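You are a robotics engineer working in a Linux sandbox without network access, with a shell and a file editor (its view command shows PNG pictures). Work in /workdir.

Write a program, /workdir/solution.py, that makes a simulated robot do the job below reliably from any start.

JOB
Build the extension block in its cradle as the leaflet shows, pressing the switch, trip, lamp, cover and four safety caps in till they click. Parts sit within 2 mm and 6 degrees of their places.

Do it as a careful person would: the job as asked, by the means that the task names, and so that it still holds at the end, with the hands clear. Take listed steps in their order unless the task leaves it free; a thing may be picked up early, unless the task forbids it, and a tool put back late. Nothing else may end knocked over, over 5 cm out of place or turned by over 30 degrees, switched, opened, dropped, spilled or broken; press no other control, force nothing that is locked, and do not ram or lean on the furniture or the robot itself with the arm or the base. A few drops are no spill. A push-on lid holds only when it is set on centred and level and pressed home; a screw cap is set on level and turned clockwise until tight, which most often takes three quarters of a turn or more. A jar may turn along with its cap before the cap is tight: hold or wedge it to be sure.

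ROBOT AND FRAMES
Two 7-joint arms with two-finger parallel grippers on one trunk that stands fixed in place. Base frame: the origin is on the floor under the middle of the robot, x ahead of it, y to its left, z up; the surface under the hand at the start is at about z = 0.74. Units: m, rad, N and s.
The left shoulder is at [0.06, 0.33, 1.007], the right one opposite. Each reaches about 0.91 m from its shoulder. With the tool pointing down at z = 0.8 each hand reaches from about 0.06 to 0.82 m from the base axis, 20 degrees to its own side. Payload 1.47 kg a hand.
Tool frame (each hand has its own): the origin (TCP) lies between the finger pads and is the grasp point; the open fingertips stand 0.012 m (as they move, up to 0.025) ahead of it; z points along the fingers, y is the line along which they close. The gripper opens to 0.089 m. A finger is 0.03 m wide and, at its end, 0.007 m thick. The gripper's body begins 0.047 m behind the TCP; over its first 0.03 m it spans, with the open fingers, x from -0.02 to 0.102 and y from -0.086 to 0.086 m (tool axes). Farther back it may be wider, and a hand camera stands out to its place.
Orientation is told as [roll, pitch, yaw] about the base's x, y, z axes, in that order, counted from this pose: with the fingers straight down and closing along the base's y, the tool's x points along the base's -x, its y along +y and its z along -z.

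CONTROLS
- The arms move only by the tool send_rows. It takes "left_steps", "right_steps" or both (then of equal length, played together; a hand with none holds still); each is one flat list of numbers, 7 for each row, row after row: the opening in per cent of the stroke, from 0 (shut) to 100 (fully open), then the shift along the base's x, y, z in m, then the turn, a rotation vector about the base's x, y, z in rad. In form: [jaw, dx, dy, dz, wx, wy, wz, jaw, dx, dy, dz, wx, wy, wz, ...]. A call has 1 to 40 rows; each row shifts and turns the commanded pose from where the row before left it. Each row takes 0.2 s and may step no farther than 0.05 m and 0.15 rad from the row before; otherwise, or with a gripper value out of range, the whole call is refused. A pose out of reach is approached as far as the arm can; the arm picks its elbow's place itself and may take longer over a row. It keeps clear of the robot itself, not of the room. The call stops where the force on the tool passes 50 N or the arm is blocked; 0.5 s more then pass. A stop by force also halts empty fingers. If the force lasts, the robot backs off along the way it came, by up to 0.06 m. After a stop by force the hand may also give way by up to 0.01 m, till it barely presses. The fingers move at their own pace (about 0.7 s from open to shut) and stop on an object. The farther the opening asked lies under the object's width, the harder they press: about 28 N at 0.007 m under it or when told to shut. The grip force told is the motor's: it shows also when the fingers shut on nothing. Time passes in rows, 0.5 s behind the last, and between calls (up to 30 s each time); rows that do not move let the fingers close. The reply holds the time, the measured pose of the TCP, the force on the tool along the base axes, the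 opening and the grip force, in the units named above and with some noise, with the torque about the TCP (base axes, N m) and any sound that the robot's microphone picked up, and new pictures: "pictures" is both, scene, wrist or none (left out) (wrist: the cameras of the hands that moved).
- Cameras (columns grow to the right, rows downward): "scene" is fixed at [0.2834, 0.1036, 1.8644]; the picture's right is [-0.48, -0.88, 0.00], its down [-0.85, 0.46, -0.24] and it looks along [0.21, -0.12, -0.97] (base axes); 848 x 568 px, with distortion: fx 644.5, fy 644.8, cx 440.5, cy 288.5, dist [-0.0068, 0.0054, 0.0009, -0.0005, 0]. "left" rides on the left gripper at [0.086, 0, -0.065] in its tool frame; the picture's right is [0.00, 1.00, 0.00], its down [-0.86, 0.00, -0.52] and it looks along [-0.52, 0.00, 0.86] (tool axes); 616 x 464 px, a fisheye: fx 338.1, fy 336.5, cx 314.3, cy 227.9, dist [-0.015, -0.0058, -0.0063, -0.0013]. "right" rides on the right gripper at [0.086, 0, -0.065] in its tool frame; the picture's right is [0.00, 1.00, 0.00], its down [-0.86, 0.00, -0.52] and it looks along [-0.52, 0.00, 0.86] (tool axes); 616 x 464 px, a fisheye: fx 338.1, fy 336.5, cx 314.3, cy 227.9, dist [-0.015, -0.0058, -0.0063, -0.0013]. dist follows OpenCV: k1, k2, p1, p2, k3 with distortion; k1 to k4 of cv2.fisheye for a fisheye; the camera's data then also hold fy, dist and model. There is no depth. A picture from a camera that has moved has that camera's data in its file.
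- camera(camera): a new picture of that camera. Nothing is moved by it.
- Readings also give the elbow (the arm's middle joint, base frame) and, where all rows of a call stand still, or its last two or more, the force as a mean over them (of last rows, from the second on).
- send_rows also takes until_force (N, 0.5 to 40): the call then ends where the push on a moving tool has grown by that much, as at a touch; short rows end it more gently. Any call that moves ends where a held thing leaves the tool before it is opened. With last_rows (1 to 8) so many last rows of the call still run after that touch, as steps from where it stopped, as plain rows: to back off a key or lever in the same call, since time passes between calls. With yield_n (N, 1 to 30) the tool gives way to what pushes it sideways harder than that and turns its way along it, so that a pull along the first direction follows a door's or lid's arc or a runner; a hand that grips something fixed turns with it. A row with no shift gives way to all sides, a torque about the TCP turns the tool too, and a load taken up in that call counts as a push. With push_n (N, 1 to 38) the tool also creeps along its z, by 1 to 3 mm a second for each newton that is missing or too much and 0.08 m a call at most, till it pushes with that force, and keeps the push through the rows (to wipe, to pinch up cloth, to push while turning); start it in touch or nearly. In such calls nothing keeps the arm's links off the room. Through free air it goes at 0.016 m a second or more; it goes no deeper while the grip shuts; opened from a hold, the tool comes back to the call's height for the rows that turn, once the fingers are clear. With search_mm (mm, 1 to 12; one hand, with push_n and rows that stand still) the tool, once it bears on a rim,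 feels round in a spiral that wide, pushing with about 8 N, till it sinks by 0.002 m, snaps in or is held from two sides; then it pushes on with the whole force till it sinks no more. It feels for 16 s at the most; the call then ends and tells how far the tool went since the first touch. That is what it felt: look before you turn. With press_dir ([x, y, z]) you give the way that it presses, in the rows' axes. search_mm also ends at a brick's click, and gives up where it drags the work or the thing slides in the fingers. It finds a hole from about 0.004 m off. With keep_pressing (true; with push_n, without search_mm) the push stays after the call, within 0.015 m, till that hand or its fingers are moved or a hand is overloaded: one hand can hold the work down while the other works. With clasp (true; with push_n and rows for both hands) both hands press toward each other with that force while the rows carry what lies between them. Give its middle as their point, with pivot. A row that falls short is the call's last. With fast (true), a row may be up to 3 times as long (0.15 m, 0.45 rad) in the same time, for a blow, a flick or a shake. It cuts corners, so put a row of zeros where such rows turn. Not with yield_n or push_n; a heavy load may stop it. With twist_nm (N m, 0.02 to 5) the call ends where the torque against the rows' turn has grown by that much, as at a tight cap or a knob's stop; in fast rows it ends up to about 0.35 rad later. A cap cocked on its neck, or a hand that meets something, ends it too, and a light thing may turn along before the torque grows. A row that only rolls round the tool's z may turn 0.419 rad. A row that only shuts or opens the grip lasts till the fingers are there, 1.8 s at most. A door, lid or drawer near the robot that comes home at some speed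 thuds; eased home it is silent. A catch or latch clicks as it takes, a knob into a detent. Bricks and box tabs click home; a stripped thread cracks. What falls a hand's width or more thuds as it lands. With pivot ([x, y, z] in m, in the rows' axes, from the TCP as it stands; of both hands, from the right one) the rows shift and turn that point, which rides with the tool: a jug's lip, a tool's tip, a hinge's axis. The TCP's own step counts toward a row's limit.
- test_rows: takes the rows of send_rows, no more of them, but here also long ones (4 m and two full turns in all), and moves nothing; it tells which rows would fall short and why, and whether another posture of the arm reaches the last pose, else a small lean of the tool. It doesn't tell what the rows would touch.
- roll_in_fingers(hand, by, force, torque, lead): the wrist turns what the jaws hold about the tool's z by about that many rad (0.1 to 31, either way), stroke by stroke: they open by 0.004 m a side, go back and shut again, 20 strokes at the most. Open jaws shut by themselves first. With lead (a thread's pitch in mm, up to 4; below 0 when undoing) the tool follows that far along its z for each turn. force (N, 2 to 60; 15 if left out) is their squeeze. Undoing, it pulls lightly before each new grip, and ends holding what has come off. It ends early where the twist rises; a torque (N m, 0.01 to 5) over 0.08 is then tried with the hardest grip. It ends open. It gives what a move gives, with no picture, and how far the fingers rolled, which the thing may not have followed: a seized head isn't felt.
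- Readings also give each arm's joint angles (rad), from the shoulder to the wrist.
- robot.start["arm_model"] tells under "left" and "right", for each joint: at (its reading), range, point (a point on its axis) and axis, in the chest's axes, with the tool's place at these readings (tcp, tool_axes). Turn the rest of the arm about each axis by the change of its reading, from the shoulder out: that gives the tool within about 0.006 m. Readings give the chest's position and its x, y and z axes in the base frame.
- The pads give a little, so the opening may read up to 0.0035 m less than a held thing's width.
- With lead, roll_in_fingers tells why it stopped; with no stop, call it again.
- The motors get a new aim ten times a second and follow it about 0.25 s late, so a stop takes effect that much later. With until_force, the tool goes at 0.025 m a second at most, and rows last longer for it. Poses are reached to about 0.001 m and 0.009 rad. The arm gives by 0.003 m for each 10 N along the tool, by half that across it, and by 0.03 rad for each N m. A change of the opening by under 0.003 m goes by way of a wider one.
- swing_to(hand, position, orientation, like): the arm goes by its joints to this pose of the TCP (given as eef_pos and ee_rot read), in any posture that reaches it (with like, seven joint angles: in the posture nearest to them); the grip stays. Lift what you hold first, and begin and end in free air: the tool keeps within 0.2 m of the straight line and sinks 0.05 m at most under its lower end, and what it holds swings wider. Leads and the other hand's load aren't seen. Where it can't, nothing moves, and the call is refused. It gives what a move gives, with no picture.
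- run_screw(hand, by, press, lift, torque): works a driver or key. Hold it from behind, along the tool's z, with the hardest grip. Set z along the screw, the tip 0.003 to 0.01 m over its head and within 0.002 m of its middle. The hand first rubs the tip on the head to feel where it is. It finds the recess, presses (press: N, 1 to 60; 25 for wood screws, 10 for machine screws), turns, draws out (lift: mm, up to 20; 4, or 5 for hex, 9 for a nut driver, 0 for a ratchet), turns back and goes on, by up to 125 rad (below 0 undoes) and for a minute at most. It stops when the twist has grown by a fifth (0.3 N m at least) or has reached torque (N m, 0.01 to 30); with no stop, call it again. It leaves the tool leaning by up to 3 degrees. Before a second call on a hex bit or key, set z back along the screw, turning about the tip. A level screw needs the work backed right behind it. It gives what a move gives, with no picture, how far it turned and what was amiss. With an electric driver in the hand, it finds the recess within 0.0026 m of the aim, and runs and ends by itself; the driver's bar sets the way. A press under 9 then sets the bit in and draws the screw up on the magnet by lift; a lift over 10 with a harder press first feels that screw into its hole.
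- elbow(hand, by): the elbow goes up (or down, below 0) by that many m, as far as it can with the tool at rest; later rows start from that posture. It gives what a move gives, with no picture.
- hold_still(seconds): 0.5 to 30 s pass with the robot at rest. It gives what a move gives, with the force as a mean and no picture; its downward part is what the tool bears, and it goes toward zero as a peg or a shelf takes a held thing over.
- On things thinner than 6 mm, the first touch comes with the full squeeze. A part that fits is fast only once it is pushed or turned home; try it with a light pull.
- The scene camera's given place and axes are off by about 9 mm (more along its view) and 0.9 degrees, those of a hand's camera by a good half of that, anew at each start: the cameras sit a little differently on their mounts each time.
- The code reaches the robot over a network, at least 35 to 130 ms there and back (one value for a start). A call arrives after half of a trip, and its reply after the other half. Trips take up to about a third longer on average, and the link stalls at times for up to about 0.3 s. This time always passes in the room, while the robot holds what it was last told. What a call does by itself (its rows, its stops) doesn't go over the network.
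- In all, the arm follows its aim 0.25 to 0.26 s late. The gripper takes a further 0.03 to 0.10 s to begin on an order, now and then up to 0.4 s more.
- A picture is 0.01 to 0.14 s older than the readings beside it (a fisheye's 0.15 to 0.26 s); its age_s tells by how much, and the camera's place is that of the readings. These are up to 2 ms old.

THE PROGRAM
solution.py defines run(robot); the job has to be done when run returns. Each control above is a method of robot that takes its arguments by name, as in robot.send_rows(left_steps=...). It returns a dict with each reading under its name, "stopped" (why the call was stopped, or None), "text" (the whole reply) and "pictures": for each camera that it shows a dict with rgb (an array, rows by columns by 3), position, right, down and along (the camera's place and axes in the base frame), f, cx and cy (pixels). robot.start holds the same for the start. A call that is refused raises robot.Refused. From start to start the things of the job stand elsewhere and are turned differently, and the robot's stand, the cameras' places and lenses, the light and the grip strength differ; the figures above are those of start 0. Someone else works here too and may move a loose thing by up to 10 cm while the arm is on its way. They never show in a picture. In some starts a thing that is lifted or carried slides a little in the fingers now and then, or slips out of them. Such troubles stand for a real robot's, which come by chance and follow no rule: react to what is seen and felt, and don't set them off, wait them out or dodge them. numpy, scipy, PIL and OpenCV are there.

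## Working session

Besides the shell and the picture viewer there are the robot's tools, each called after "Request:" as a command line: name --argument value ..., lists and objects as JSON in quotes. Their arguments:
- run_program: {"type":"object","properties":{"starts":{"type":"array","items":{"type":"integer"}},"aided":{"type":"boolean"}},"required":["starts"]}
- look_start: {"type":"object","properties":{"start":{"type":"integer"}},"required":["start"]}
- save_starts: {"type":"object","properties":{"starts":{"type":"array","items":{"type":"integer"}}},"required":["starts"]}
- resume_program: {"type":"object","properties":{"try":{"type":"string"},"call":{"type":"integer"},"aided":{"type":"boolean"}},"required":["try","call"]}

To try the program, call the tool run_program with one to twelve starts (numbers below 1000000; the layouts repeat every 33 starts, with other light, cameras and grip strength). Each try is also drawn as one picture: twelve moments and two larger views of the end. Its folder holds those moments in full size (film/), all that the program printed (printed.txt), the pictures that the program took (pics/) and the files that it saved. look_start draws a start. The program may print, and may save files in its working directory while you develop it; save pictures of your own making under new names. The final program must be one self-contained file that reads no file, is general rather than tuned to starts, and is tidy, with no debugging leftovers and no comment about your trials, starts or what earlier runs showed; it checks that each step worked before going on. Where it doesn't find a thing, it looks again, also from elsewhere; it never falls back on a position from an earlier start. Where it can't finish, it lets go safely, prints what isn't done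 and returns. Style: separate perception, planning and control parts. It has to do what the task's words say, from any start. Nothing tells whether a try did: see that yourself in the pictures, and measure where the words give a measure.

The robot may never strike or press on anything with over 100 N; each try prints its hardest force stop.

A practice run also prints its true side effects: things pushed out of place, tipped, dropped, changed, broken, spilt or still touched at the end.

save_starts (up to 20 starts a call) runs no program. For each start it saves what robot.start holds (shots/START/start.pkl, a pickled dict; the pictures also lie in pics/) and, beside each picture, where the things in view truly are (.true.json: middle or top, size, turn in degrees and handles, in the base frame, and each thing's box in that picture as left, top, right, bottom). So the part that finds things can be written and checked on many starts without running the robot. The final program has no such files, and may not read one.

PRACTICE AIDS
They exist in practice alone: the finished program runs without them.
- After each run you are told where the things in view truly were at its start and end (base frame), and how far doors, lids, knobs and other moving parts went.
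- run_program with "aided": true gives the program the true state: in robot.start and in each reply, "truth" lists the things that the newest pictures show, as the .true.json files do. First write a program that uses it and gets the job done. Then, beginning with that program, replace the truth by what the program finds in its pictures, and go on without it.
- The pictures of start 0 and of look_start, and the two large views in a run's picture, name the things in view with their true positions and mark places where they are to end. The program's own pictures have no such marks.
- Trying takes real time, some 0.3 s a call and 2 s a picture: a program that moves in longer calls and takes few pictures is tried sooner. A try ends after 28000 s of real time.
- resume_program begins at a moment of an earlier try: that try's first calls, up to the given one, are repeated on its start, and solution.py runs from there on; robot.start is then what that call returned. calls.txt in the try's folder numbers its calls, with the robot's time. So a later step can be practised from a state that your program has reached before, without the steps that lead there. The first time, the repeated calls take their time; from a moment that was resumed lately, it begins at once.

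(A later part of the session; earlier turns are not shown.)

View /workdir/v/a8.png

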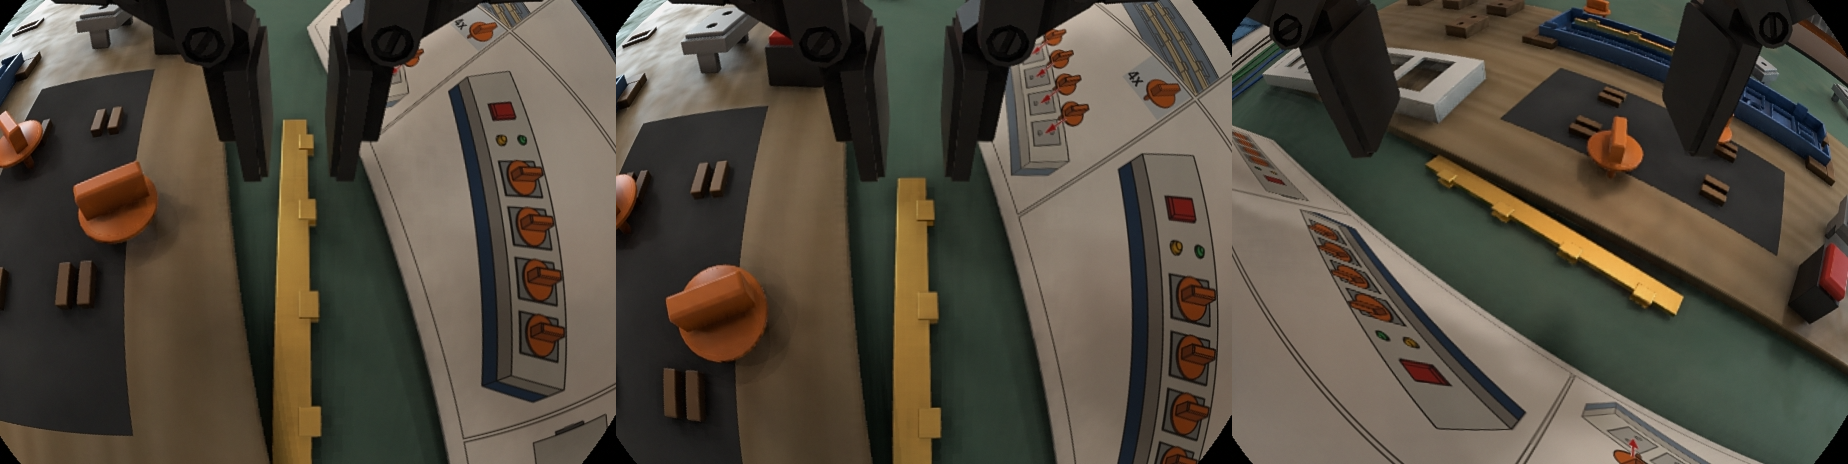

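```bash
cd /workdir && wc -l src/* && cat src/10_geometry.py src/20_models.py src/25_kinds.py
```

```text
   222 src/10_geometry.py
   111 src/20_models.py
   110 src/25_kinds.py
   186 src/30_view.py
    94 src/35_colour.py
   128 src/40_fit.py
   223 src/45_search.py
   101 src/50_arm.py
   130 src/55_bench.py
    79 src/60_grasps.py
   185 src/65_plans.py
    51 src/67_routes.py
   163 src/70_hand.py
   178 src/75_scout.py
   151 src/80_fitter.py
   119 src/90_job.py
  2231 total
import collections
import functools
import itertools
import math

import cv2
import numpy as np
from scipy.spatial import ConvexHull
from scipy.spatial.transform import Rotation

cv2.setNumThreads(1)

# ======================================================================================
# Geometry: poses (4 x 4 matrices) and shapes made of convex solids
# ======================================================================================

MM = 0.001
X, Y, Z = np.eye(3)


def pose_of(rotation=None, position=(0, 0, 0)):
    pose = np.eye(4)
    if rotation is not None:
        pose[:3, :3] = rotation
    pose[:3, 3] = position
    return pose


def turn(vector):
    """Rotation matrix of a rotation vector."""
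    return cv2.Rodrigues(np.asarray(vector, float))[0]


def turn_between(start, end):
    """Rotation vector (outer axes) that takes the attitude of one pose to another's."""
    return Rotation.from_matrix(end[:3, :3] @ start[:3, :3].T).as_rotvec()


def inverse(pose):
    return pose_of(pose[:3, :3].T, -pose[:3, 3] @ pose[:3, :3])


def apply(pose, points):
    return points @ pose[:3, :3].T + pose[:3, 3]


def about(point, rotation):
    """The motion that turns about a point."""
    return pose_of(rotation, point - rotation @ point)


def apply_all(poses, points):
    """The points (one set, or one for each pose) under each of many poses."""
    return points @ np.swapaxes(poses[:, :3, :3], 1, 2) + poses[:, None, :3, 3]


def turned_copies(poses, count):
    """Each pose turned about the z axis in `count` even steps."""
    return (np.array([pose_of(turn(Z * 2 * np.pi * k / count)) for k in range(count)])[:, None] @ poses).reshape(-1, 4, 4)


def backed(tools, distance):
    """Tool poses drawn back along their own z."""
    return shifted(tools, -distance * tools[..., :3, 2])


def shifted(pose, shift):
    moved = pose.copy()
    moved[..., :3, 3] += shift
    return moved


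def nudged(pose, step):
    """The pose shifted by step[:3] and turned about its own origin by step[3:]."""
    return pose_of(turn(step[3:]) @ pose[:3, :3], pose[:3, 3] + step[:3])


def step_between(start, end):
    return np.r_[end[:3, 3] - start[:3, 3], turn_between(start, end)]


def line(start, goal, step):
    """Poses along a straight move, at most `step` apart and near enough in angle for a row."""
    way = step_between(start, goal)
    count = int(max(1, np.ceil(norm(way[:3]) / step), np.ceil(norm(way[3:]) / 0.13)))
    return [nudged(start, way * (k + 1) / count) for k in range(count)]


def norm(vectors):
    return np.sqrt(np.sum(np.square(vectors), axis=-1))


def unit(vectors):
    return vectors / np.maximum(norm(vectors), 1e-12)[..., None]


def perpendicular(direction):
    return unit(np.cross(direction, np.eye(3)[np.argmin(np.abs(direction))]))


def shortest_turn(start, end):
    """Smallest rotation that takes one unit vector to another."""
    axis = np.cross(start, end)
    angle = np.arctan2(norm(axis), start @ end)
    return turn(angle * (unit(axis) if norm(axis) > 1e-9 else perpendicular(start)))


class Solid:
    """A convex solid of one colour; its corners are given in millimetres."""

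    def __init__(self, colour, corners):
        self.colour = colour
        self.corners = np.asarray(corners, float) * MM
        hull = ConvexHull(self.corners)
        alike = hull.equations[:, :3] @ hull.equations[:, :3].T > 1 - 1e-7
        first, face_of = np.unique(alike.argmax(axis=1), return_inverse=True)
        self.planes = hull.equations[first]
        self.edges = [(*self.corners[np.delete(hull.simplices[a], k)], face_of[a], face_of[b])
                      for a, neighbours in enumerate(hull.neighbors)
                      for k, b in enumerate(neighbours) if face_of[a] < face_of[b]]

    def covers(self, points):
        """Which points lie over or under the solid's bounding box."""
        return ((points[..., :2] > self.corners[:, :2].min(axis=0))
                & (points[..., :2] < self.corners[:, :2].max(axis=0))).all(axis=-1)

    def skin(self, pitch):
        """Rows of (point, normal, area), spread evenly over the faces."""
        rows = []
        for plane in self.planes:
            face = self.corners[np.abs(self.corners @ plane[:3] + plane[3]) < 1e-6]
            along = unit(face[1:] - face[0])[np.argmin(norm(face[1:] - face[0]))]
            axes = np.array([along, np.cross(plane[:3], along)])
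            flat = (face - face[0]) @ axes.T
            low, size = flat.min(axis=0), np.ptp(flat, axis=0)
            counts = np.ceil(size / pitch - 0.01).astype(int).clip(1)
            grid = np.array(list(itertools.product(*[(np.arange(n) + 0.5) / n for n in counts])))
            points = face[0] + (low + grid * size) @ axes
            for point in points[(points @ self.planes[:, :3].T + self.planes[:, 3]).max(axis=1) < 1e-6]:
                rows.append([*point, *plane[:3], np.prod(size / counts)])
        return np.array(rows)


def box(colour, x, y, z, taper=(0, 0)):
    """A box; a plain number is a centred size, a pair a range. The top may be drawn in."""
    x, y = [(-s / 2, s / 2) if np.isscalar(s) else s for s in (x, y)]
    return Solid(colour, [(x[i] + (1 - 2 * i) * k * taper[0], y[j] + (1 - 2 * j) * k * taper[1], z[k])
                          for i, j, k in itertools.product((0, 1), repeat=3)])


def rod(colour, profile, at=(0, 0), sides=20, axis="z"):
    """A round solid from (height, diameter) pairs along the z or x axis."""
    angles = (np.arange(sides) + 0.5) * 2 * np.pi / sides
    scale = 1 / (1 + np.cos(np.pi / sides))
    corners = np.array([(at[0] + d * scale * np.cos(a), at[1] + d * scale * np.sin(a), h)
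                        for h, d in profile for a in angles])
    return Solid(colour, corners if axis == "z" else corners[:, [2, 0, 1]])


class Shape:
    """A union of solids, sampled along its edges and over its skin."""

    def __init__(self, solids, pitch=2.5):
        self.solids = solids
        self.pitch = pitch * MM
        self.planes = np.vstack([s.planes for s in solids])
        self.first_plane = np.cumsum([0] + [len(s.planes) for s in solids[:-1]])
        self.corners = np.vstack([s.corners for s in solids])
        self.low, self.high = self.corners.min(axis=0), self.corners.max(axis=0)
        self.radius = norm(self.corners).max()
        self.middle, self.size = (self.low + self.high) / 2, self.high - self.low
        self.colours = sorted({s.colour for s in solids})
        self._sample_edges()
        self._sample_skin()
        self.cloud = np.vstack([self.corners, self.edge_points, self.skin_points])

    def _sample_edges(self):
        points, tangents, faces = [], [], []
        for solid, first in zip(self.solids, self.first_plane):
            for start, end, a, b in solid.edges:
                count = max(1, round(norm(end - start) / self.pitch))
                for share in (np.arange(count) + 0.5) / count:
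                    points.append(start + share * (end - start))
                    tangents.append(unit(end - start))
                    faces.append((first + a, first + b))
        points, tangents, faces = np.array(points), np.array(tangents), np.array(faces)
        normals = self.planes[faces, :3]
        angles = (np.arange(24) + 0.5) * np.pi / 12
        ring = (np.cos(angles)[:, None] * normals[:, None, 0]
                + np.sin(angles)[:, None] * np.cross(tangents, normals[:, 0])[:, None])
        free = np.array([self.distance(points + 0.05 * MM * ring[:, k]) > 0 for k in range(len(angles))]).T
        crease = (free.sum(axis=1) >= 3) & (free.sum(axis=1) != len(angles) // 2)
        smooth = np.sum(normals[:, 0] * normals[:, 1], axis=1) > 0.84
        keep = crease | (smooth & (free.sum(axis=1) >= len(angles) // 2))
        self.edge_points, self.edge_tangents, self.edge_faces = points[keep], tangents[keep], faces[keep]
        self.edge_normals, self.edge_smooth = normals[keep], smooth[keep]
        self.edge_outward = unit(np.sum(ring * free[..., None], axis=1))[keep]

    def _sample_skin(self):
        skins = [s.skin(self.pitch) for s in self.solids]
        colours = np.concatenate([[s.colour] * len(skin) for s, skin in zip(self.solids, skins)])
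        skin = np.vstack(skins)
        keep = self.distance(skin[:, :3] + 0.02 * MM * skin[:, 3:6]) > 0
        self.skin_points, self.skin_normals, self.skin_areas = skin[keep, :3], skin[keep, 3:6], skin[keep, 6]
        self.skin_colours = colours[keep]

    def distance(self, points):
        """Signed distance of points from the shape (never too large)."""
        heights = points @ self.planes[:, :3].T + self.planes[:, 3]
        return np.maximum.reduceat(heights, self.first_plane, axis=1).min(axis=1)

    def crosses(self, eye, points, until=1.0):
        """Whether the line from the eye to each point (`until` times as far) meets the shape."""
        height = (self.planes[:, :3] @ eye + self.planes[:, 3]).astype(np.float32)
        rate = (points - eye).astype(np.float32) @ self.planes[:, :3].T.astype(np.float32)
        rate[rate == 0] = 1e-12
        share = -height / rate
        enters = np.maximum.reduceat(np.where(rate < 0, share, 0), self.first_plane, axis=1)
        leaves = np.minimum.reduceat(np.where(rate > 0, share, until), self.first_plane, axis=1)
        return (np.maximum(enters, 0) < np.minimum(leaves, until)).any(axis=1)


# ======================================================================================
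# What the things look like (millimetres, z up from each thing's foot)
# ======================================================================================

(MAT, WOOD, PAD, BLUE, BLACK, SLATE, GREY, WHITE,
 ORANGE, BRASS, YELLOW, RED, GREEN, HOLE, NOT_GROUND) = range(15)
VIVID = [ORANGE, BRASS, YELLOW, RED, GREEN]
BOTH = (-1, 1)


def pocket(x, y, length, width, top, wall=1.9):
    """The four chamfered walls of a pocket in the lower shell."""
    signs = np.array([(-1, -1), (1, -1), (1, 1), (-1, 1), (-1, -1)])
    outer = np.array([x, y]) + signs * np.array([length, width]) / 2
    inner = outer - signs * wall
    return [Solid(BLUE, [(*ring[k], z) for k in (i, i + 1)
                         for ring, z in ((outer, FLOOR), (outer, top), (inner, FLOOR), (inner, top - 1.75))])
            for i in range(4)]


FLOOR = 2.5
OUTLETS = (-22, 18, 58, 98)
SHELL = Shape(
    [box(BLUE, 264, 58, (0, FLOOR)), box(BLUE, (129.5, 132), 58, (0, 15)), box(BLUE, (-132, -129.5), 58, (0, 3.8))]
    + [box(BLUE, 264, sorted((26.5 * s, 29 * s)), (0, 15)) for s in BOTH]
    + [box(BLUE, (-132, -129.5), sorted((8.3 * s, 29 * s)), (0, 15)) for s in BOTH]
    + [box(BLUE, (x - 6, x + 6), sorted((24.1 * s, 26.1 * s)), (FLOOR, 19)) for s in BOTH for x in (-104, 122)]
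    + pocket(-112.9, 0, 18.4, 28.6, 6) + pocket(-87, 0, 24.6, 34.6, 7.2) + pocket(-57, -11, 20.6, 22.6, 7.2)
    + [rod(BLUE, [(FLOOR, 14.9), (10.1, 14.9)], at=(-57, 14))]
    + [wall for s in BOTH for wall in pocket(38, 9.5 * s, 160.5, 7.35, 9.7)]
    + [wall for s in BOTH for x in OUTLETS for wall in pocket(x, 19.5 * s, 18.8, 9.25, 9.1)], pitch=5)
SHELL_BULK = Shape([box(BLUE, 264, 58, (0, 15))], pitch=6)

# The board with the cradle and the holders, in the frame of the shell that lies in it.
TABLE_TOP, BOARD_THICKNESS = 0.74, 9
BOARD = Shape(
    [box(WOOD, 780, (-56, 179), (-BOARD_THICKNESS, 0)), box(PAD, 184, (62, 140), (-1, 0.2)),
     rod(WOOD, [(0, 21), (8, 21)], at=(-345, 42), sides=12), box(WOOD, (-245.5, -225.5), (-39.5, -6.5), (0, 4))]
    + [box(WOOD, (x - 13, x + 13), (y - 17, y + 17), (0, 12)) for x, y in ((205, -23), (271, -23), (337, -23), (205, 42))]
    + [box(WOOD, sorted((34 * s, 50 * s)), sorted((y + 1.9 * t, y + 7 * t)), (0, 5))
       for s in BOTH for t in BOTH for y in (80, 122)]
    + [box(WOOD, sorted((x * s, 142.4 * s)), sorted((y * t, 39.3 * t)), (0, 6.5))
       for s in BOTH for t in BOTH for x, y in ((132.4, 14), (113, 29.4))], pitch=6)

BOARD_TOP = TABLE_TOP + BOARD_THICKNESS * MM
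BOARD_SLAB, BOARD_PAD = BOARD.solids[:2]

# The leaflet on its stand, from the middle of its lower edge.
LEAFLET = Shape([Solid(WHITE, [(210 * s, y, z) for s in BOTH for y, z in ((0, 0), (0, 6), (147, 261), (160, 0))])], pitch=30)
LEAFLET_FOOT = Shape([Solid(WHITE, [(210 * s, y, z) for s in BOTH for y, z in ((0, 0), (0, 6), (14, 30), (15, 0))]),
                      box(MAT, 420, (-20, 0), (0, 0.1))], pitch=8)

RAIL = Shape([box(BRASS, 155.6, 3.3, (0, 11.2))]
             + [box(BRASS, (x - 5, x + 5), sorted((1.5 * s, 3 * s)), (7.9, 14))
                for x in (-60, -20, 20, 60) for s in BOTH], pitch=3)
TERMINAL = Shape([box(WHITE, 14.1, 24, (0, 12.9))]
                 + [rod(BRASS, [(12.9, 3.9), (14, 3.9)], at=(3 * s, 5 * t), sides=12) for s in BOTH for t in BOTH]
                 + [rod(HOLE, [(-7.15, 3.4), (7.15, 3.4)], at=(5 * s, 5.9), sides=12, axis="x") for s in BOTH], pitch=2)
ENTRY = Shape([box(SLATE, 3.25, 15, (0, 17.4)), rod(HOLE, [(-4.35, 7.6), (4.35, 7.6)], at=(0, 8.6), sides=12, axis="x")]
              + [box(SLATE, sorted((1.625 * s, 4.25 * s)), 21.6, (0, 17.4)) for s in BOTH], pitch=2)
SWITCH = Shape([box(BLACK, 19.6, 29.6, (0, 24.7)), box(RED, 17.3, 26.3, (24.7, 29.7)),
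                box(RED, 17.3, 26.3, (29.7, 31.7), taper=(2.2, 2.2))])
TRIP = Shape([box(BLACK, 15.6, 17.6, (0, 24.5)), rod(YELLOW, [(24.5, 9.1), (30.6, 9.1), (32, 6)], sides=16)], pitch=2)
LAMP = Shape([rod(GREEN, [(0, 9.2), (24.7, 9.2)], sides=16),
              rod(GREEN, [(24.7, 7.5), (29.2, 7.5), (31.4, 4.3)], sides=16)], pitch=2)
INSERT = Shape([box(GREY, 34.1, 45.2, (15.1, 24.5)), box(GREY, 29.2, 39.4, (24.5, 27.9))]
               + [box(GREY, 13.8, sorted((17.4 * s, 21.8 * s)), (0, 15.1)) for s in BOTH]
               + [rod(HOLE, [(15, 6.4), (28, 6.4)], at=(0, 9.5 * s), sides=12) for s in BOTH], pitch=3)
CAP = Shape([rod(ORANGE, [(11.6, 29.8), (12.7, 29.8)], sides=28), box(ORANGE, 6.8, 23.8, (12.7, 25))]
            + [rod(ORANGE, [(0, 2.4), (1.5, 4.2), (11.6, 4.2)], at=(0, 9.4 * s), sides=12) for s in BOTH], pitch=2)
COVER = Shape([box(WHITE, x, 58.4, (13.6, 15.6))
               for x in ((-132.2, -95.9), (-78.1, -37.1), (-6.9, 2.9), (33.1, 42.9), (73.1, 82.9), (113.1, 132.2))]
              + [box(WHITE, x, sorted((y * s, 29.2 * s)), (z, 15.6)) for s in BOTH
                 for x, y, z in ((264.4, 20.1, 13.6), ((-95.9, -78.1), 13.35, 13.6), (264.4, 26.7, 0))]
              + [box(WHITE, sorted((129.7 * s, 132.2 * s)), 58.4, (0, 15.6)) for s in BOTH]
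              + [rod(HOLE, [(13.5, d), (15.7, d)], at=(-57, y), sides=12) for y, d in ((14, 8.3), (-11, 9.6))], pitch=5)

# One finger: y outward from the face of its pad, z back from its tip (negative).
FINGER = Shape([box(BLACK, 29.2, (0.2, 2.3), (-37.9, -0.2)), box(BLACK, 31.4, (2.3, 7.35), (-39, -1.3)),
                box(BLACK, 16.5, (7.35, 13.8), (-36, -10.3))], pitch=2)
FINGER_BULK = Shape([*FINGER.solids[:2], box(BLACK, 16.5, (7.35, 14), (-36, -6.4))], pitch=3)
KNUCKLE = Shape([Solid(BLACK, [(x * s, y, z) for s in BOTH for x, y, z in (
    (14, 2, -38), (14, 15, -36), (12, 38, -52), (8, 60, -64), (8, 60, -92), (14, 2, -70))])], pitch=8)
# The gripper's body with its camera and plug, and the wrist behind it, in the tool frame.
PALM = Shape([Solid(WHITE, [(x * s, y * t, z) for s in BOTH for t in BOTH
                            for x, y, z in ((21, 45, -47), (30, 52, -65), (38, 52, -100), (38, 42, -150))]),
              Solid(BLACK, [(x, 15 * s, z) for s in BOTH
                            for x, z in ((72, -76), (98, -65), (110, -92), (84, -104))]),
              Solid(BLACK, [(x, 6 * s, z) for s in BOTH for x, z in ((30, -112), (30, -132), (80, -80), (80, -104))]),
              box(BLACK, (-58, -30), 46, (-130, -82)), rod(WHITE, [(-290, 96), (-150, 84)], sides=8)], pitch=10)


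def fingertip_lead(opening):
    """How far the linkage puts the fingertips ahead of the tool's origin at an opening."""
    return np.sqrt(0.055 ** 2 - (opening / 2 - 0.009) ** 2) - 0.0299


def finger_poses(opening):
    """The two fingers' poses in the tool frame."""
    return [pose_of(np.diag([s, s, 1.0]), (0, s * opening / 2, fingertip_lead(opening))) for s in BOTH]


def jaws(tool, opening):
    """The moving bodies of a gripper at a pose."""
    return [(shape, tool @ pose) for shape in (FINGER, KNUCKLE) for pose in finger_poses(opening)]


def gripper(tool, opening):
    return jaws(tool, opening) + [(PALM, tool)]


# ======================================================================================
# The parts of the job, in the leaflet's order, and where they belong in the shell
# ======================================================================================


class Kind:
    """One sort of part: its shape, the ways in which it can lie, and its seats."""

    DIRECTIONS = unit(np.array([p for p in itertools.product(range(-4, 5), repeat=3) if np.abs(p).max() == 4], float))
    INSIDE, AROUND = 96, 24

    def __init__(self, name, shape, seats=(), tips=(), symmetry=2, reversible=False, clicks=False, press_at=(0,)):
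        self.name, self.shape, self.clicks = name, shape, clicks
        self.press_points = np.array([(x * MM, 0, shape.high[2]) for x in press_at])
        self.seats = [pose_of(position=np.array(seat) * MM) for seat in seats]
        self.round, self.slender = symmetry > 2, shape.size[0] > 8 * shape.size[1:].max()
        self.twins = np.array([about(shape.middle, turn(Z * 2 * np.pi * k / symmetry) @ turn(X * np.pi * flip))
                               for flip in range(1 + reversible) for k in range(symmetry)])
        self.lookalikes = [about(shape.middle, rotation) for rotation in Rotation.create_group("O").as_matrix()
                           if (np.abs(np.abs(rotation) @ shape.size / shape.size - 1) < 0.25).all()]
        self.rests = np.array([self._rest(np.radians([*tip, 0])) for tip in ((0, 0), *tips)])

    def _rest(self, tip):
        """The part on the level z = 0, tipped about like that, with its middle over the origin."""
        faces = ConvexHull(self.shape.corners).equations
        face = faces[np.argmin(faces[:, :3] @ turn(tip)[2])]
        rotation = shortest_turn(turn(tip) @ face[:3], -Z) @ turn(tip)
        return pose_of(rotation, [*(-rotation @ self.shape.middle)[:2], -face[3]])

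    def aspects(self):
        """For each of many directions: points over what is seen and round it, their colours, and the area."""
        return [np.array(column) for column in zip(*map(self._aspect, self.DIRECTIONS))]

    def _aspect(self, direction):
        shape = self.shape
        seen = np.flatnonzero(shape.skin_normals @ direction > 0.01)
        seen = seen[~shape.crosses(direction, shape.skin_points[seen] + 0.05 * MM * shape.skin_normals[seen])]
        seen = seen[np.argsort(shape.skin_colours[seen] + 0.618 * seen % 1)]
        sums = np.cumsum(shape.skin_areas[seen] * (shape.skin_normals[seen] @ direction))
        seen = seen[np.searchsorted(sums, (np.arange(self.INSIDE) + 0.5) / self.INSIDE * sums[-1])]
        axes = np.array([perpendicular(direction), np.cross(direction, perpendicular(direction))])
        hull = shape.corners[ConvexHull(shape.corners @ axes.T).vertices]
        sides = np.roll(hull, -1, axis=0) - hull
        ends = np.cumsum(norm(sides @ axes.T))
        places = (np.arange(self.AROUND) + 0.5) / self.AROUND * ends[-1]
        side = np.searchsorted(ends, places)
        around = hull[side] + sides[side] * (1 - (ends[side] - places) / norm(sides[side] @ axes.T))[:, None]
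        around += 0.004 * unit(np.cross(sides[side], direction))
        return (np.vstack([shape.skin_points[seen], around]).astype(np.float32),
                np.r_[shape.skin_colours[seen], np.full(self.AROUND, shape.solids[0].colour)], sums[-1])

    def centre(self, pose):
        return apply(pose, self.shape.middle)

    def nearest_rest(self, pose):
        """The part lying over the origin in the way that is nearest to a pose."""
        rests = (self.rests[:, None] @ self.twins).reshape(-1, 4, 4)
        rest = rests[np.argmax(rests[:, 2, :3] @ pose[2, :3])]
        rotation = shortest_turn(pose[:3, :3] @ rest[2, :3], Z) @ pose[:3, :3]
        return pose_of(rotation, self.centre(rest) - rotation @ self.shape.middle)

    def overlaps(self, pose, other):
        local = apply(inverse(pose), self.centre(other)) - self.shape.middle
        return (np.abs(local) < self.shape.size / 2 + 0.005).all()

    def nearest_twin(self, pose, goal):
        """Of the poses that cannot be told from the given one, the nearest to a goal."""
        twins = pose @ self.twins
        return twins[np.argmax(np.sum(twins[:, :3, :3] * goal[:3, :3], axis=(1, 2)))]

    def offset(self, pose, goal):
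        """Distance and angle between two poses of the part, its symmetry allowed for."""
        likeness = (np.sum(self.nearest_twin(pose, goal)[:3, :3] * goal[:3, :3]) - 1) / 2
        angle = np.arccos(np.clip(pose[:3, 2] @ goal[:3, 2] if self.round else likeness, -1, 1))
        return norm(self.centre(pose) - self.centre(goal)), angle


class Part:
    """A part at a pose."""

    def __init__(self, kind, pose):
        self.kind, self.pose = kind, pose

    @property
    def body(self):
        return self.kind.shape, self.pose

    @property
    def centre(self):
        return self.kind.centre(self.pose)


SHELL_KIND = Kind("shell", SHELL_BULK)
LEAFLET_KIND = Kind("leaflet", LEAFLET_FOOT, symmetry=1)
COVER_KIND = Kind("cover", COVER, [(0, 0, 15)], ((90, 0), (-90, 0), (180, 0)), symmetry=1, clicks=True, press_at=(-115, 122))
ANY_SIDE = ((90, 0), (0, 90), (180, 0))
KINDS = [
    Kind("contact rail", RAIL, [(38, 9.5 * s, FLOOR) for s in BOTH], ((80, 0), (180, 0))),
    Kind("terminal block", TERMINAL, [(-113, 0, FLOOR)], ANY_SIDE),
    Kind("cord entry", ENTRY, [(-130.75, 0, 3.8)], ANY_SIDE[:2], reversible=True),
    Kind("switch", SWITCH, [(-87, 0, FLOOR)], ANY_SIDE, clicks=True),
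    Kind("trip", TRIP, [(-57, -11, FLOOR)], ANY_SIDE[:2], clicks=True),
    Kind("lamp", LAMP, [(-57, 14, FLOOR)], ((0, 90),), symmetry=12, clicks=True),
    Kind("outlet insert", INSERT, [(x, 0, FLOOR) for x in OUTLETS], ((90, 0), (0, 55), (180, 0))),
    COVER_KIND,
    Kind("safety cap", CAP, [(x, 0, 21.5) for x in OUTLETS], ((0, 39), (0, 132), (102, 0), (180, 0)), clicks=True),
]
```

```bash
cd /workdir && cat src/50_arm.py src/55_bench.py src/60_grasps.py
```

```text
# ======================================================================================
# Planning: what an arm can reach
# ======================================================================================

TOOL_DOWN = np.diag([-1.0, 1.0, -1.0])


class Arm:
    """Kinematics of one arm, from the model that the robot gives at the start."""

    EASY_POSTURE = np.array([0, 0.3, 0, 1.8, 0, 1.2, 0])
    STRETCHED_ELBOW = 0.45
    WRIST, REACH = 0.247, 0.725

    def __init__(self, start, side):
        model = start["arm_model"][side]
        chest = pose_of(np.transpose(start["chest axes"]), start["chest position"])
        self.readings = np.array(model["at"])
        self.points = apply(chest, np.array(model["point"]))
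        self.axes = unit(np.array(model["axis"])) @ chest[:3, :3].T
        self.tool = tool_pose(start, side)
        self.limits = np.array(model["range"])
        self.limits[3, 0] = self.STRETCHED_ELBOW
        self.shoulder = self.points[0]
        self.outward = np.sign(self.shoulder[1])

    def forward(self, joints):
        """The tool's pose, and a point on each joint's axis with that axis."""
        rotation, shift = np.eye(3), np.zeros(3)
        points, axes = np.empty((7, 3)), np.empty((7, 3))
        for k, change in enumerate(joints - self.readings):
            points[k], axes[k] = rotation @ self.points[k] + shift, rotation @ self.axes[k]
            rotation = rotation @ turn(self.axes[k] * change)
            shift = points[k] - rotation @ self.points[k]
        return pose_of(rotation, shift) @ self.tool, points, axes

    def posture(self, pose, near=None, margin=0.1):
        """Joint angles that reach a pose with room to spare (from `near` without a detour), or None."""
        wrist = pose[:3, 3] - self.WRIST * pose[:3, 2] - self.shoulder
        if not 0.1 < norm(wrist) < self.REACH:
            return None
        joints = self._first_guess(pose, wrist) if near is None else near.copy()
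        pull = np.array([0, 0, 1.0, 0, 0.4, 0, 0]) if near is None else np.zeros(7)
        for count in range(40):
            tool, points, axes = self.forward(joints)
            miss = step_between(tool, pose) * (1, 1, 1, 0.25, 0.25, 0.25)
            if norm(miss) < 2e-4 and (count > 8 or near is not None):
                break
            slopes = np.vstack([np.cross(axes, tool[:3, 3] - points).T, 0.25 * axes.T])
            solver = slopes.T @ np.linalg.inv(slopes @ slopes.T + 1e-4 * np.eye(6))
            excess = joints - np.clip(joints, self.limits[:, 0] + 0.45, self.limits[:, 1] - 0.45)
            wish = -(0.5 * pull * joints + excess) * (count < 10 and near is None)
            change = solver @ (miss - slopes @ wish) + wish
            joints += change * min(1.0, 0.4 / np.abs(change).max())
            if near is None:
                joints[6] = (joints[6] + np.pi) % (2 * np.pi) - np.pi
        else:
            return None
        inside = (joints > self.limits[:, 0] + margin) & (joints < self.limits[:, 1] - margin)
        return joints if inside.all() else None

    def _first_guess(self, pose, wrist):
        joints = self.EASY_POSTURE.copy()
        joints[0] = np.arctan2(wrist[1], wrist[0]) * self.axes[0, 2]
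        tool, _, axes = self.forward(joints)
        aligned = pose_of(shortest_turn(tool[:3, 2], pose[:3, 2]) @ tool[:3, :3])
        joints[6] = turn_between(aligned, pose) @ pose[:3, 2] * np.sign(axes[6] @ tool[:3, 2])
        return joints

    def strain(self, tools):
        """A guess at how hard each pose is: a stretched arm, or the last joint near its stop."""
        wrists = tools[..., :3, 3] - self.WRIST * tools[..., :3, 2] - self.shoulder
        reach = norm(wrists)
        facing = np.einsum("...j,...jk->...k", wrists * (1, 1, 0), tools[..., :3, :2])
        from_stop = np.abs(np.arctan2(facing[..., 1], -facing[..., 0]))
        costs = (np.maximum(reach - 0.67, 0) / 0.04) ** 2 + 2 * np.maximum(1 - from_stop / 0.5, 0)
        return np.where(reach < self.REACH - 0.008, costs, np.inf)

    def reaches(self, tool, *others):
        """Whether the arm takes a pose with its wrist well bent, and goes on from there to each of the others."""
        joints = self.posture(tool, margin=0.15)
        return joints is not None and abs(joints[5]) > 0.25 \
            and all(self.posture(other, near=joints) is not None for other in others)

    def attitudes(self, start, joints, goal, posture):
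        """A function that blends one attitude into another the way round that the last joint can go."""
        roll = Z * (posture[6] - joints[6]) * np.sign(self.axes[6] @ self.tool[:3, 2])
        rest = turn_between(start, goal @ pose_of(turn(-roll)))
        return lambda share: turn(share * rest) @ start[:3, :3] @ turn(share * roll), norm(rest + start[:3, :3] @ roll)


def tool_pose(reply, side):
    attitude = Rotation.from_euler("xyz", reply[f"{side}_ee_rot"]).as_matrix()
    return pose_of(attitude @ TOOL_DOWN, reply[f"{side}_eef_pos"])


def attitude(yaw, pitch=0.0):
    """Tool attitude; at yaw 0 the camera is on the robot's side, and a pitch above 0 raises it."""
    return turn(yaw * Z) @ turn(pitch * Y) @ TOOL_DOWN


# ======================================================================================
# Planning: the bench as far as it is known, and where there is room on it
# ======================================================================================

LEAST_SPARE = 0.004


class Bench:
    """All that has been found so far."""

    def __init__(self):
        self.shell = self.leaflet = None
        self.loose, self.seated, self.last_seen = [], [], {}
        self.clutter = np.empty((0, 3))

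    def parts(self, but=()):
        """The bodies of the seated and the loose parts, but for some parts or seats."""
        skipped = set(map(id, but))
        return ([(kind.shape, self.shell @ seat) for kind, seat in self.seated if id(seat) not in skipped]
                + [part.body for part in self.loose if id(part) not in skipped])

    @property
    def covered(self):
        return any(kind is COVER_KIND for kind, _ in self.seated)

    def seat(self, part, seat):
        self.loose.remove(part)
        self.seated.append((part.kind, seat))

    def unseat(self, kind, seat):
        self.seated = [entry for entry in self.seated if entry[1] is not seat]
        self.loose.append(Part(kind, self.shell @ seat))

    def relief(self, but=(), also=()):
        fixtures = (BOARD, self.shell), (SHELL, self.shell), (LEAFLET, self.leaflet)
        return Relief([body for body in fixtures if body[1] is not None] + self.parts(but) + list(also), self.clutter)

    def lose(self, part):
        """A part no longer lies where it did."""
        self.loose.remove(part)
        self.last_seen[part.kind] = part.centre

    def missing(self):
        """The kinds of the parts whose places are not known."""
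        known = [kind for kind, _ in self.seated] + [part.kind for part in self.loose]
        return [kind for kind in KINDS for _ in kind.seats[known.count(kind):]]


def jaw_clouds(cloud, openings, leads):
    """Points of both fingers or knuckles in the tool frame, for each of many openings."""
    one = cloud + np.stack([0 * openings, openings / 2, leads], axis=-1)[:, None]
    return np.concatenate([one, one * (-1, -1, 1)], axis=1).astype(np.float32)


def hand_cloud(opening, load=None):
    """Points all over a gripper and what it holds, in the tool frame."""
    bodies = gripper(np.eye(4), opening) + ([load.body] if load else [])
    return np.vstack([apply(pose, shape.cloud) for shape, pose in bodies])


class Relief:
    """The height of the bench at every millimetre, with margins of several widths round all things."""

    def __init__(self, bodies, clutter):
        self.heights = np.full(np.round(np.ptp(WORK_AREA, axis=0) / MM).astype(int), TABLE_TOP, np.float32)
        for shape, pose in bodies:
            for solid in shape.solids:
                self._add(solid, pose)
        self.tight = self._grown(1, 0.7)
        np.maximum.at(self.heights, self.cells(clutter), clutter[:, 2])
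        self.snug, self.roomy, self.wide = self._grown(3, 1.2), self._grown(6, 2), self._grown(8, 6)

    def cells(self, points):
        cells = ((points[..., :2] - np.float32(WORK_AREA[0])) / MM + 0.5).astype(np.int32)
        return tuple(cells[..., k].clip(0, self.heights.shape[k] - 1) for k in range(2))

    def _add(self, solid, pose):
        rows, columns = self.cells(apply(pose, solid.corners))
        window = np.s_[rows.min():rows.max() + 1, columns.min():columns.max() + 1]
        x, y = (low + cells * MM for low, cells in zip(WORK_AREA[0], np.ogrid[window]))
        top, bottom = np.inf, -np.inf
        for a, b, c, d in solid.planes @ inverse(pose):
            if c > -1e-7:
                top = np.minimum(top, -(a * x + b * y + d) / max(c, 1e-7))
            else:
                bottom = np.maximum(bottom, -(a * x + b * y + d) / c)
        self.heights[window] = np.maximum(self.heights[window], np.where(top >= bottom, top, 0))

    def _grown(self, aside, above):
        return cv2.dilate(self.heights, np.ones((2 * aside + 1, 2 * aside + 1), np.uint8)) + np.float32(above * MM)

    def _depths(self, tools, clouds, *layers):
        """How far the clouds at each pose reach down into each layer."""
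        points = apply_all(tools.astype(np.float32), clouds.astype(np.float32))
        cells = self.cells(points)
        return [(layer[cells] - points[..., 2]).max(axis=1) for layer in layers]

    def lift(self, tools, cloud, aside=25, above=15):
        """How much higher each pose has to be for a cloud to pass well clear of everything."""
        return self._depths(tools, cloud, self._grown(aside, above))[0]

    def crowding(self, tools, widths, spare=LEAST_SPARE):
        """How tight the room is at each pose for jaws that open so much wider; infinite where they would touch."""
        costs = np.zeros(len(tools))
        openings = widths + spare
        leads = np.maximum(fingertip_lead(widths), fingertip_lead(openings))
        for finger, knuckle, palm in ((FINGER_BULK.corners, KNUCKLE.corners, PALM.corners), (FINGER_BULK.cloud, KNUCKLE.cloud, PALM.cloud)):
            free = np.flatnonzero(np.isfinite(costs))
            for some in np.array_split(free, len(free) * len(finger) // 50000 + 1):
                fingers, knuckles = (jaw_clouds(cloud, openings[some], leads[some]) for cloud in (finger, knuckle))
                tight, snug, roomy = self._depths(tools[some], fingers, self.tight, self.snug, self.roomy)
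                grazing, near = self._depths(tools[some], knuckles, self.snug, self.wide)
                body, = self._depths(tools[some], palm, self.wide)
                costs[some] = np.where(np.max([tight - MM, grazing, body], axis=0) > 0, np.inf,
                                       4 * tight.clip(0) / MM + 1.5 * (snug > 0) + 0.7 * (roomy > 0) + 0.4 * near.clip(0) / MM)
        return costs

    def free_spots(self, kind, rest, near):
        """For each of a dozen headings, the roomiest pose on the mat near a point."""
        room = MM * cv2.distanceTransform((self.heights < TABLE_TOP + MM).astype(np.uint8), cv2.DIST_L2, 3)
        places = np.mgrid[0.34:0.5:0.015, -0.3:0.3:0.015, TABLE_TOP:1].reshape(3, -1).T
        spots = []
        for pose in turned_copies(rest, 12):
            rooms = room[self.cells(apply(pose, kind.shape.cloud[::5]) + places[:, None])].min(axis=1)
            best = np.argmax(np.minimum(rooms, 0.06) - 0.15 * norm(places[:, :2] - near) - (rooms < 0.012))
            if rooms[best] >= 0.012:
                spots.append(shifted(pose, places[best]))
        return spots


# ======================================================================================
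# Planning: ways to hold a part
# ======================================================================================

STROKE = 0.089
STANDOFF = 0.035


class Grasps:
    """Tool poses in a part's frame, each with the width between the pads and the weakness of the hold."""

    def __init__(self, rows):
        self.poses, self.widths, self.weakness = map(np.array, zip(*rows))

    def boxes(self, chosen):
        """Middles and half sizes of boxes round all that the gripper sweeps as it comes in and shuts."""
        widths = self.widths[chosen]
        shift = np.stack([0 * widths, widths / 2, fingertip_lead(widths)], axis=-1)
        corners = [(np.array([shape.low, shape.high + LEAST_SPARE * Y]) + shift[:, None]) * (1, side, 1)
                   for shape in (FINGER, KNUCKLE) for side in BOTH]
        corners += [np.array([s.corners.min(axis=0), s.corners.max(axis=0)]) + 0 * shift[:, None] for s in PALM.solids]
        corners = np.stack(corners, axis=1)
        corners[:, :, 0, 2] -= STANDOFF
        return corners.mean(axis=2), np.ptp(corners, axis=2) / 2

    def gaps(self, first, second):
        """The least gap between two grippers, for pairs of grasps."""
        poses, boxes, gaps = (self.poses[first], self.poses[second]), (self.boxes(first), self.boxes(second)), []
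        for k in range(2):
            relative = np.linalg.solve(poses[k], poses[1 - k])
            middles = apply_all(relative, boxes[1 - k][0])
            halves = boxes[1 - k][1] @ np.abs(np.swapaxes(relative[:, :3, :3], 1, 2))
            own_middles, own_halves = (values[:, :, None] for values in boxes[k])
            gaps.append((np.abs(own_middles - middles[:, None]) - own_halves - halves[:, None]).max(axis=-1))
        return np.maximum(gaps[0], np.swapaxes(gaps[1], 1, 2)).min(axis=(1, 2))


def pinches(points, offset):
    """The sound pinches of points (tool axes, from the part's middle) with the pads' middle at that x."""
    half_pad = FINGER.solids[0].corners[:, 0].max()
    near = points[np.abs(points[:, 0] - offset) < half_pad + 0.0025]
    if len(near) == 0:
        return
    for tip in near[:, 2].min() + np.array([3, 4, 5, 6.5, 8, 10, 12, 14, 17, 20, 24]) * MM:
        if tip > min(near[:, 2].max() + 0.003, points[:, 2].min() + 0.06):
            break
        between = near[near[:, 2] < tip + 0.0015]
        faces = between[:, 1].min(), between[:, 1].max()
        inset = np.minimum(tip - between[:, 2], half_pad - np.abs(between[:, 0] - offset))
        touching = [(inset > 0) & (np.abs(between[:, 1] - face) < 0.45 * MM) for face in faces]
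        if not all(side.any() for side in touching) or faces[1] - faces[0] > STROKE - 0.012:
            continue
        low = np.max([between[side, ::2].min(axis=0) for side in touching], axis=0)
        high = np.min([between[side, ::2].max(axis=0) for side in touching], axis=0)
        opposed = ((between[:, ::2] > low - 1.5 * MM) & (between[:, ::2] < high + 1.5 * MM)).all(axis=1)
        bite = min(inset[side & opposed].max(initial=0) for side in touching)
        if bite > 0.002:
            middle = (low + high) / 2
            yield tip, faces, (0.008 / max(norm(high - low), 0.004) + (0.0045 / bite) ** 2
                               + norm(middle) / 0.04 + abs(middle[0] - offset) / 0.02)


@functools.cache
def grasps_of(kind):
    """Pinches across each axis of a part, from every side, with the camera either way round."""
    shape, rows = kind.shape, []
    for closing, angle in itertools.product((X, Y, Z), np.arange(24) * np.pi / 12):
        ahead = turn(closing * angle) @ perpendicular(closing)
        axes = pose_of(np.transpose([np.cross(closing, ahead), closing, ahead]), shape.middle)
        points = apply(inverse(axes), shape.cloud)
        step = 0.01 if np.ptp(points[:, 0]) > 0.08 else 0.006
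        count = int((np.abs(points[:, 0]).max() + 0.011) / step)
        for offset in np.arange(-count, count + 1) * step:
            for tip, (left, right), weakness in pinches(points, offset):
                origin = offset, (left + right) / 2, tip - fingertip_lead(right - left)
                rows += [(axes @ pose_of(np.diag([s, s, 1.0]), origin), right - left, weakness) for s in BOTH]
    return Grasps(rows)
```

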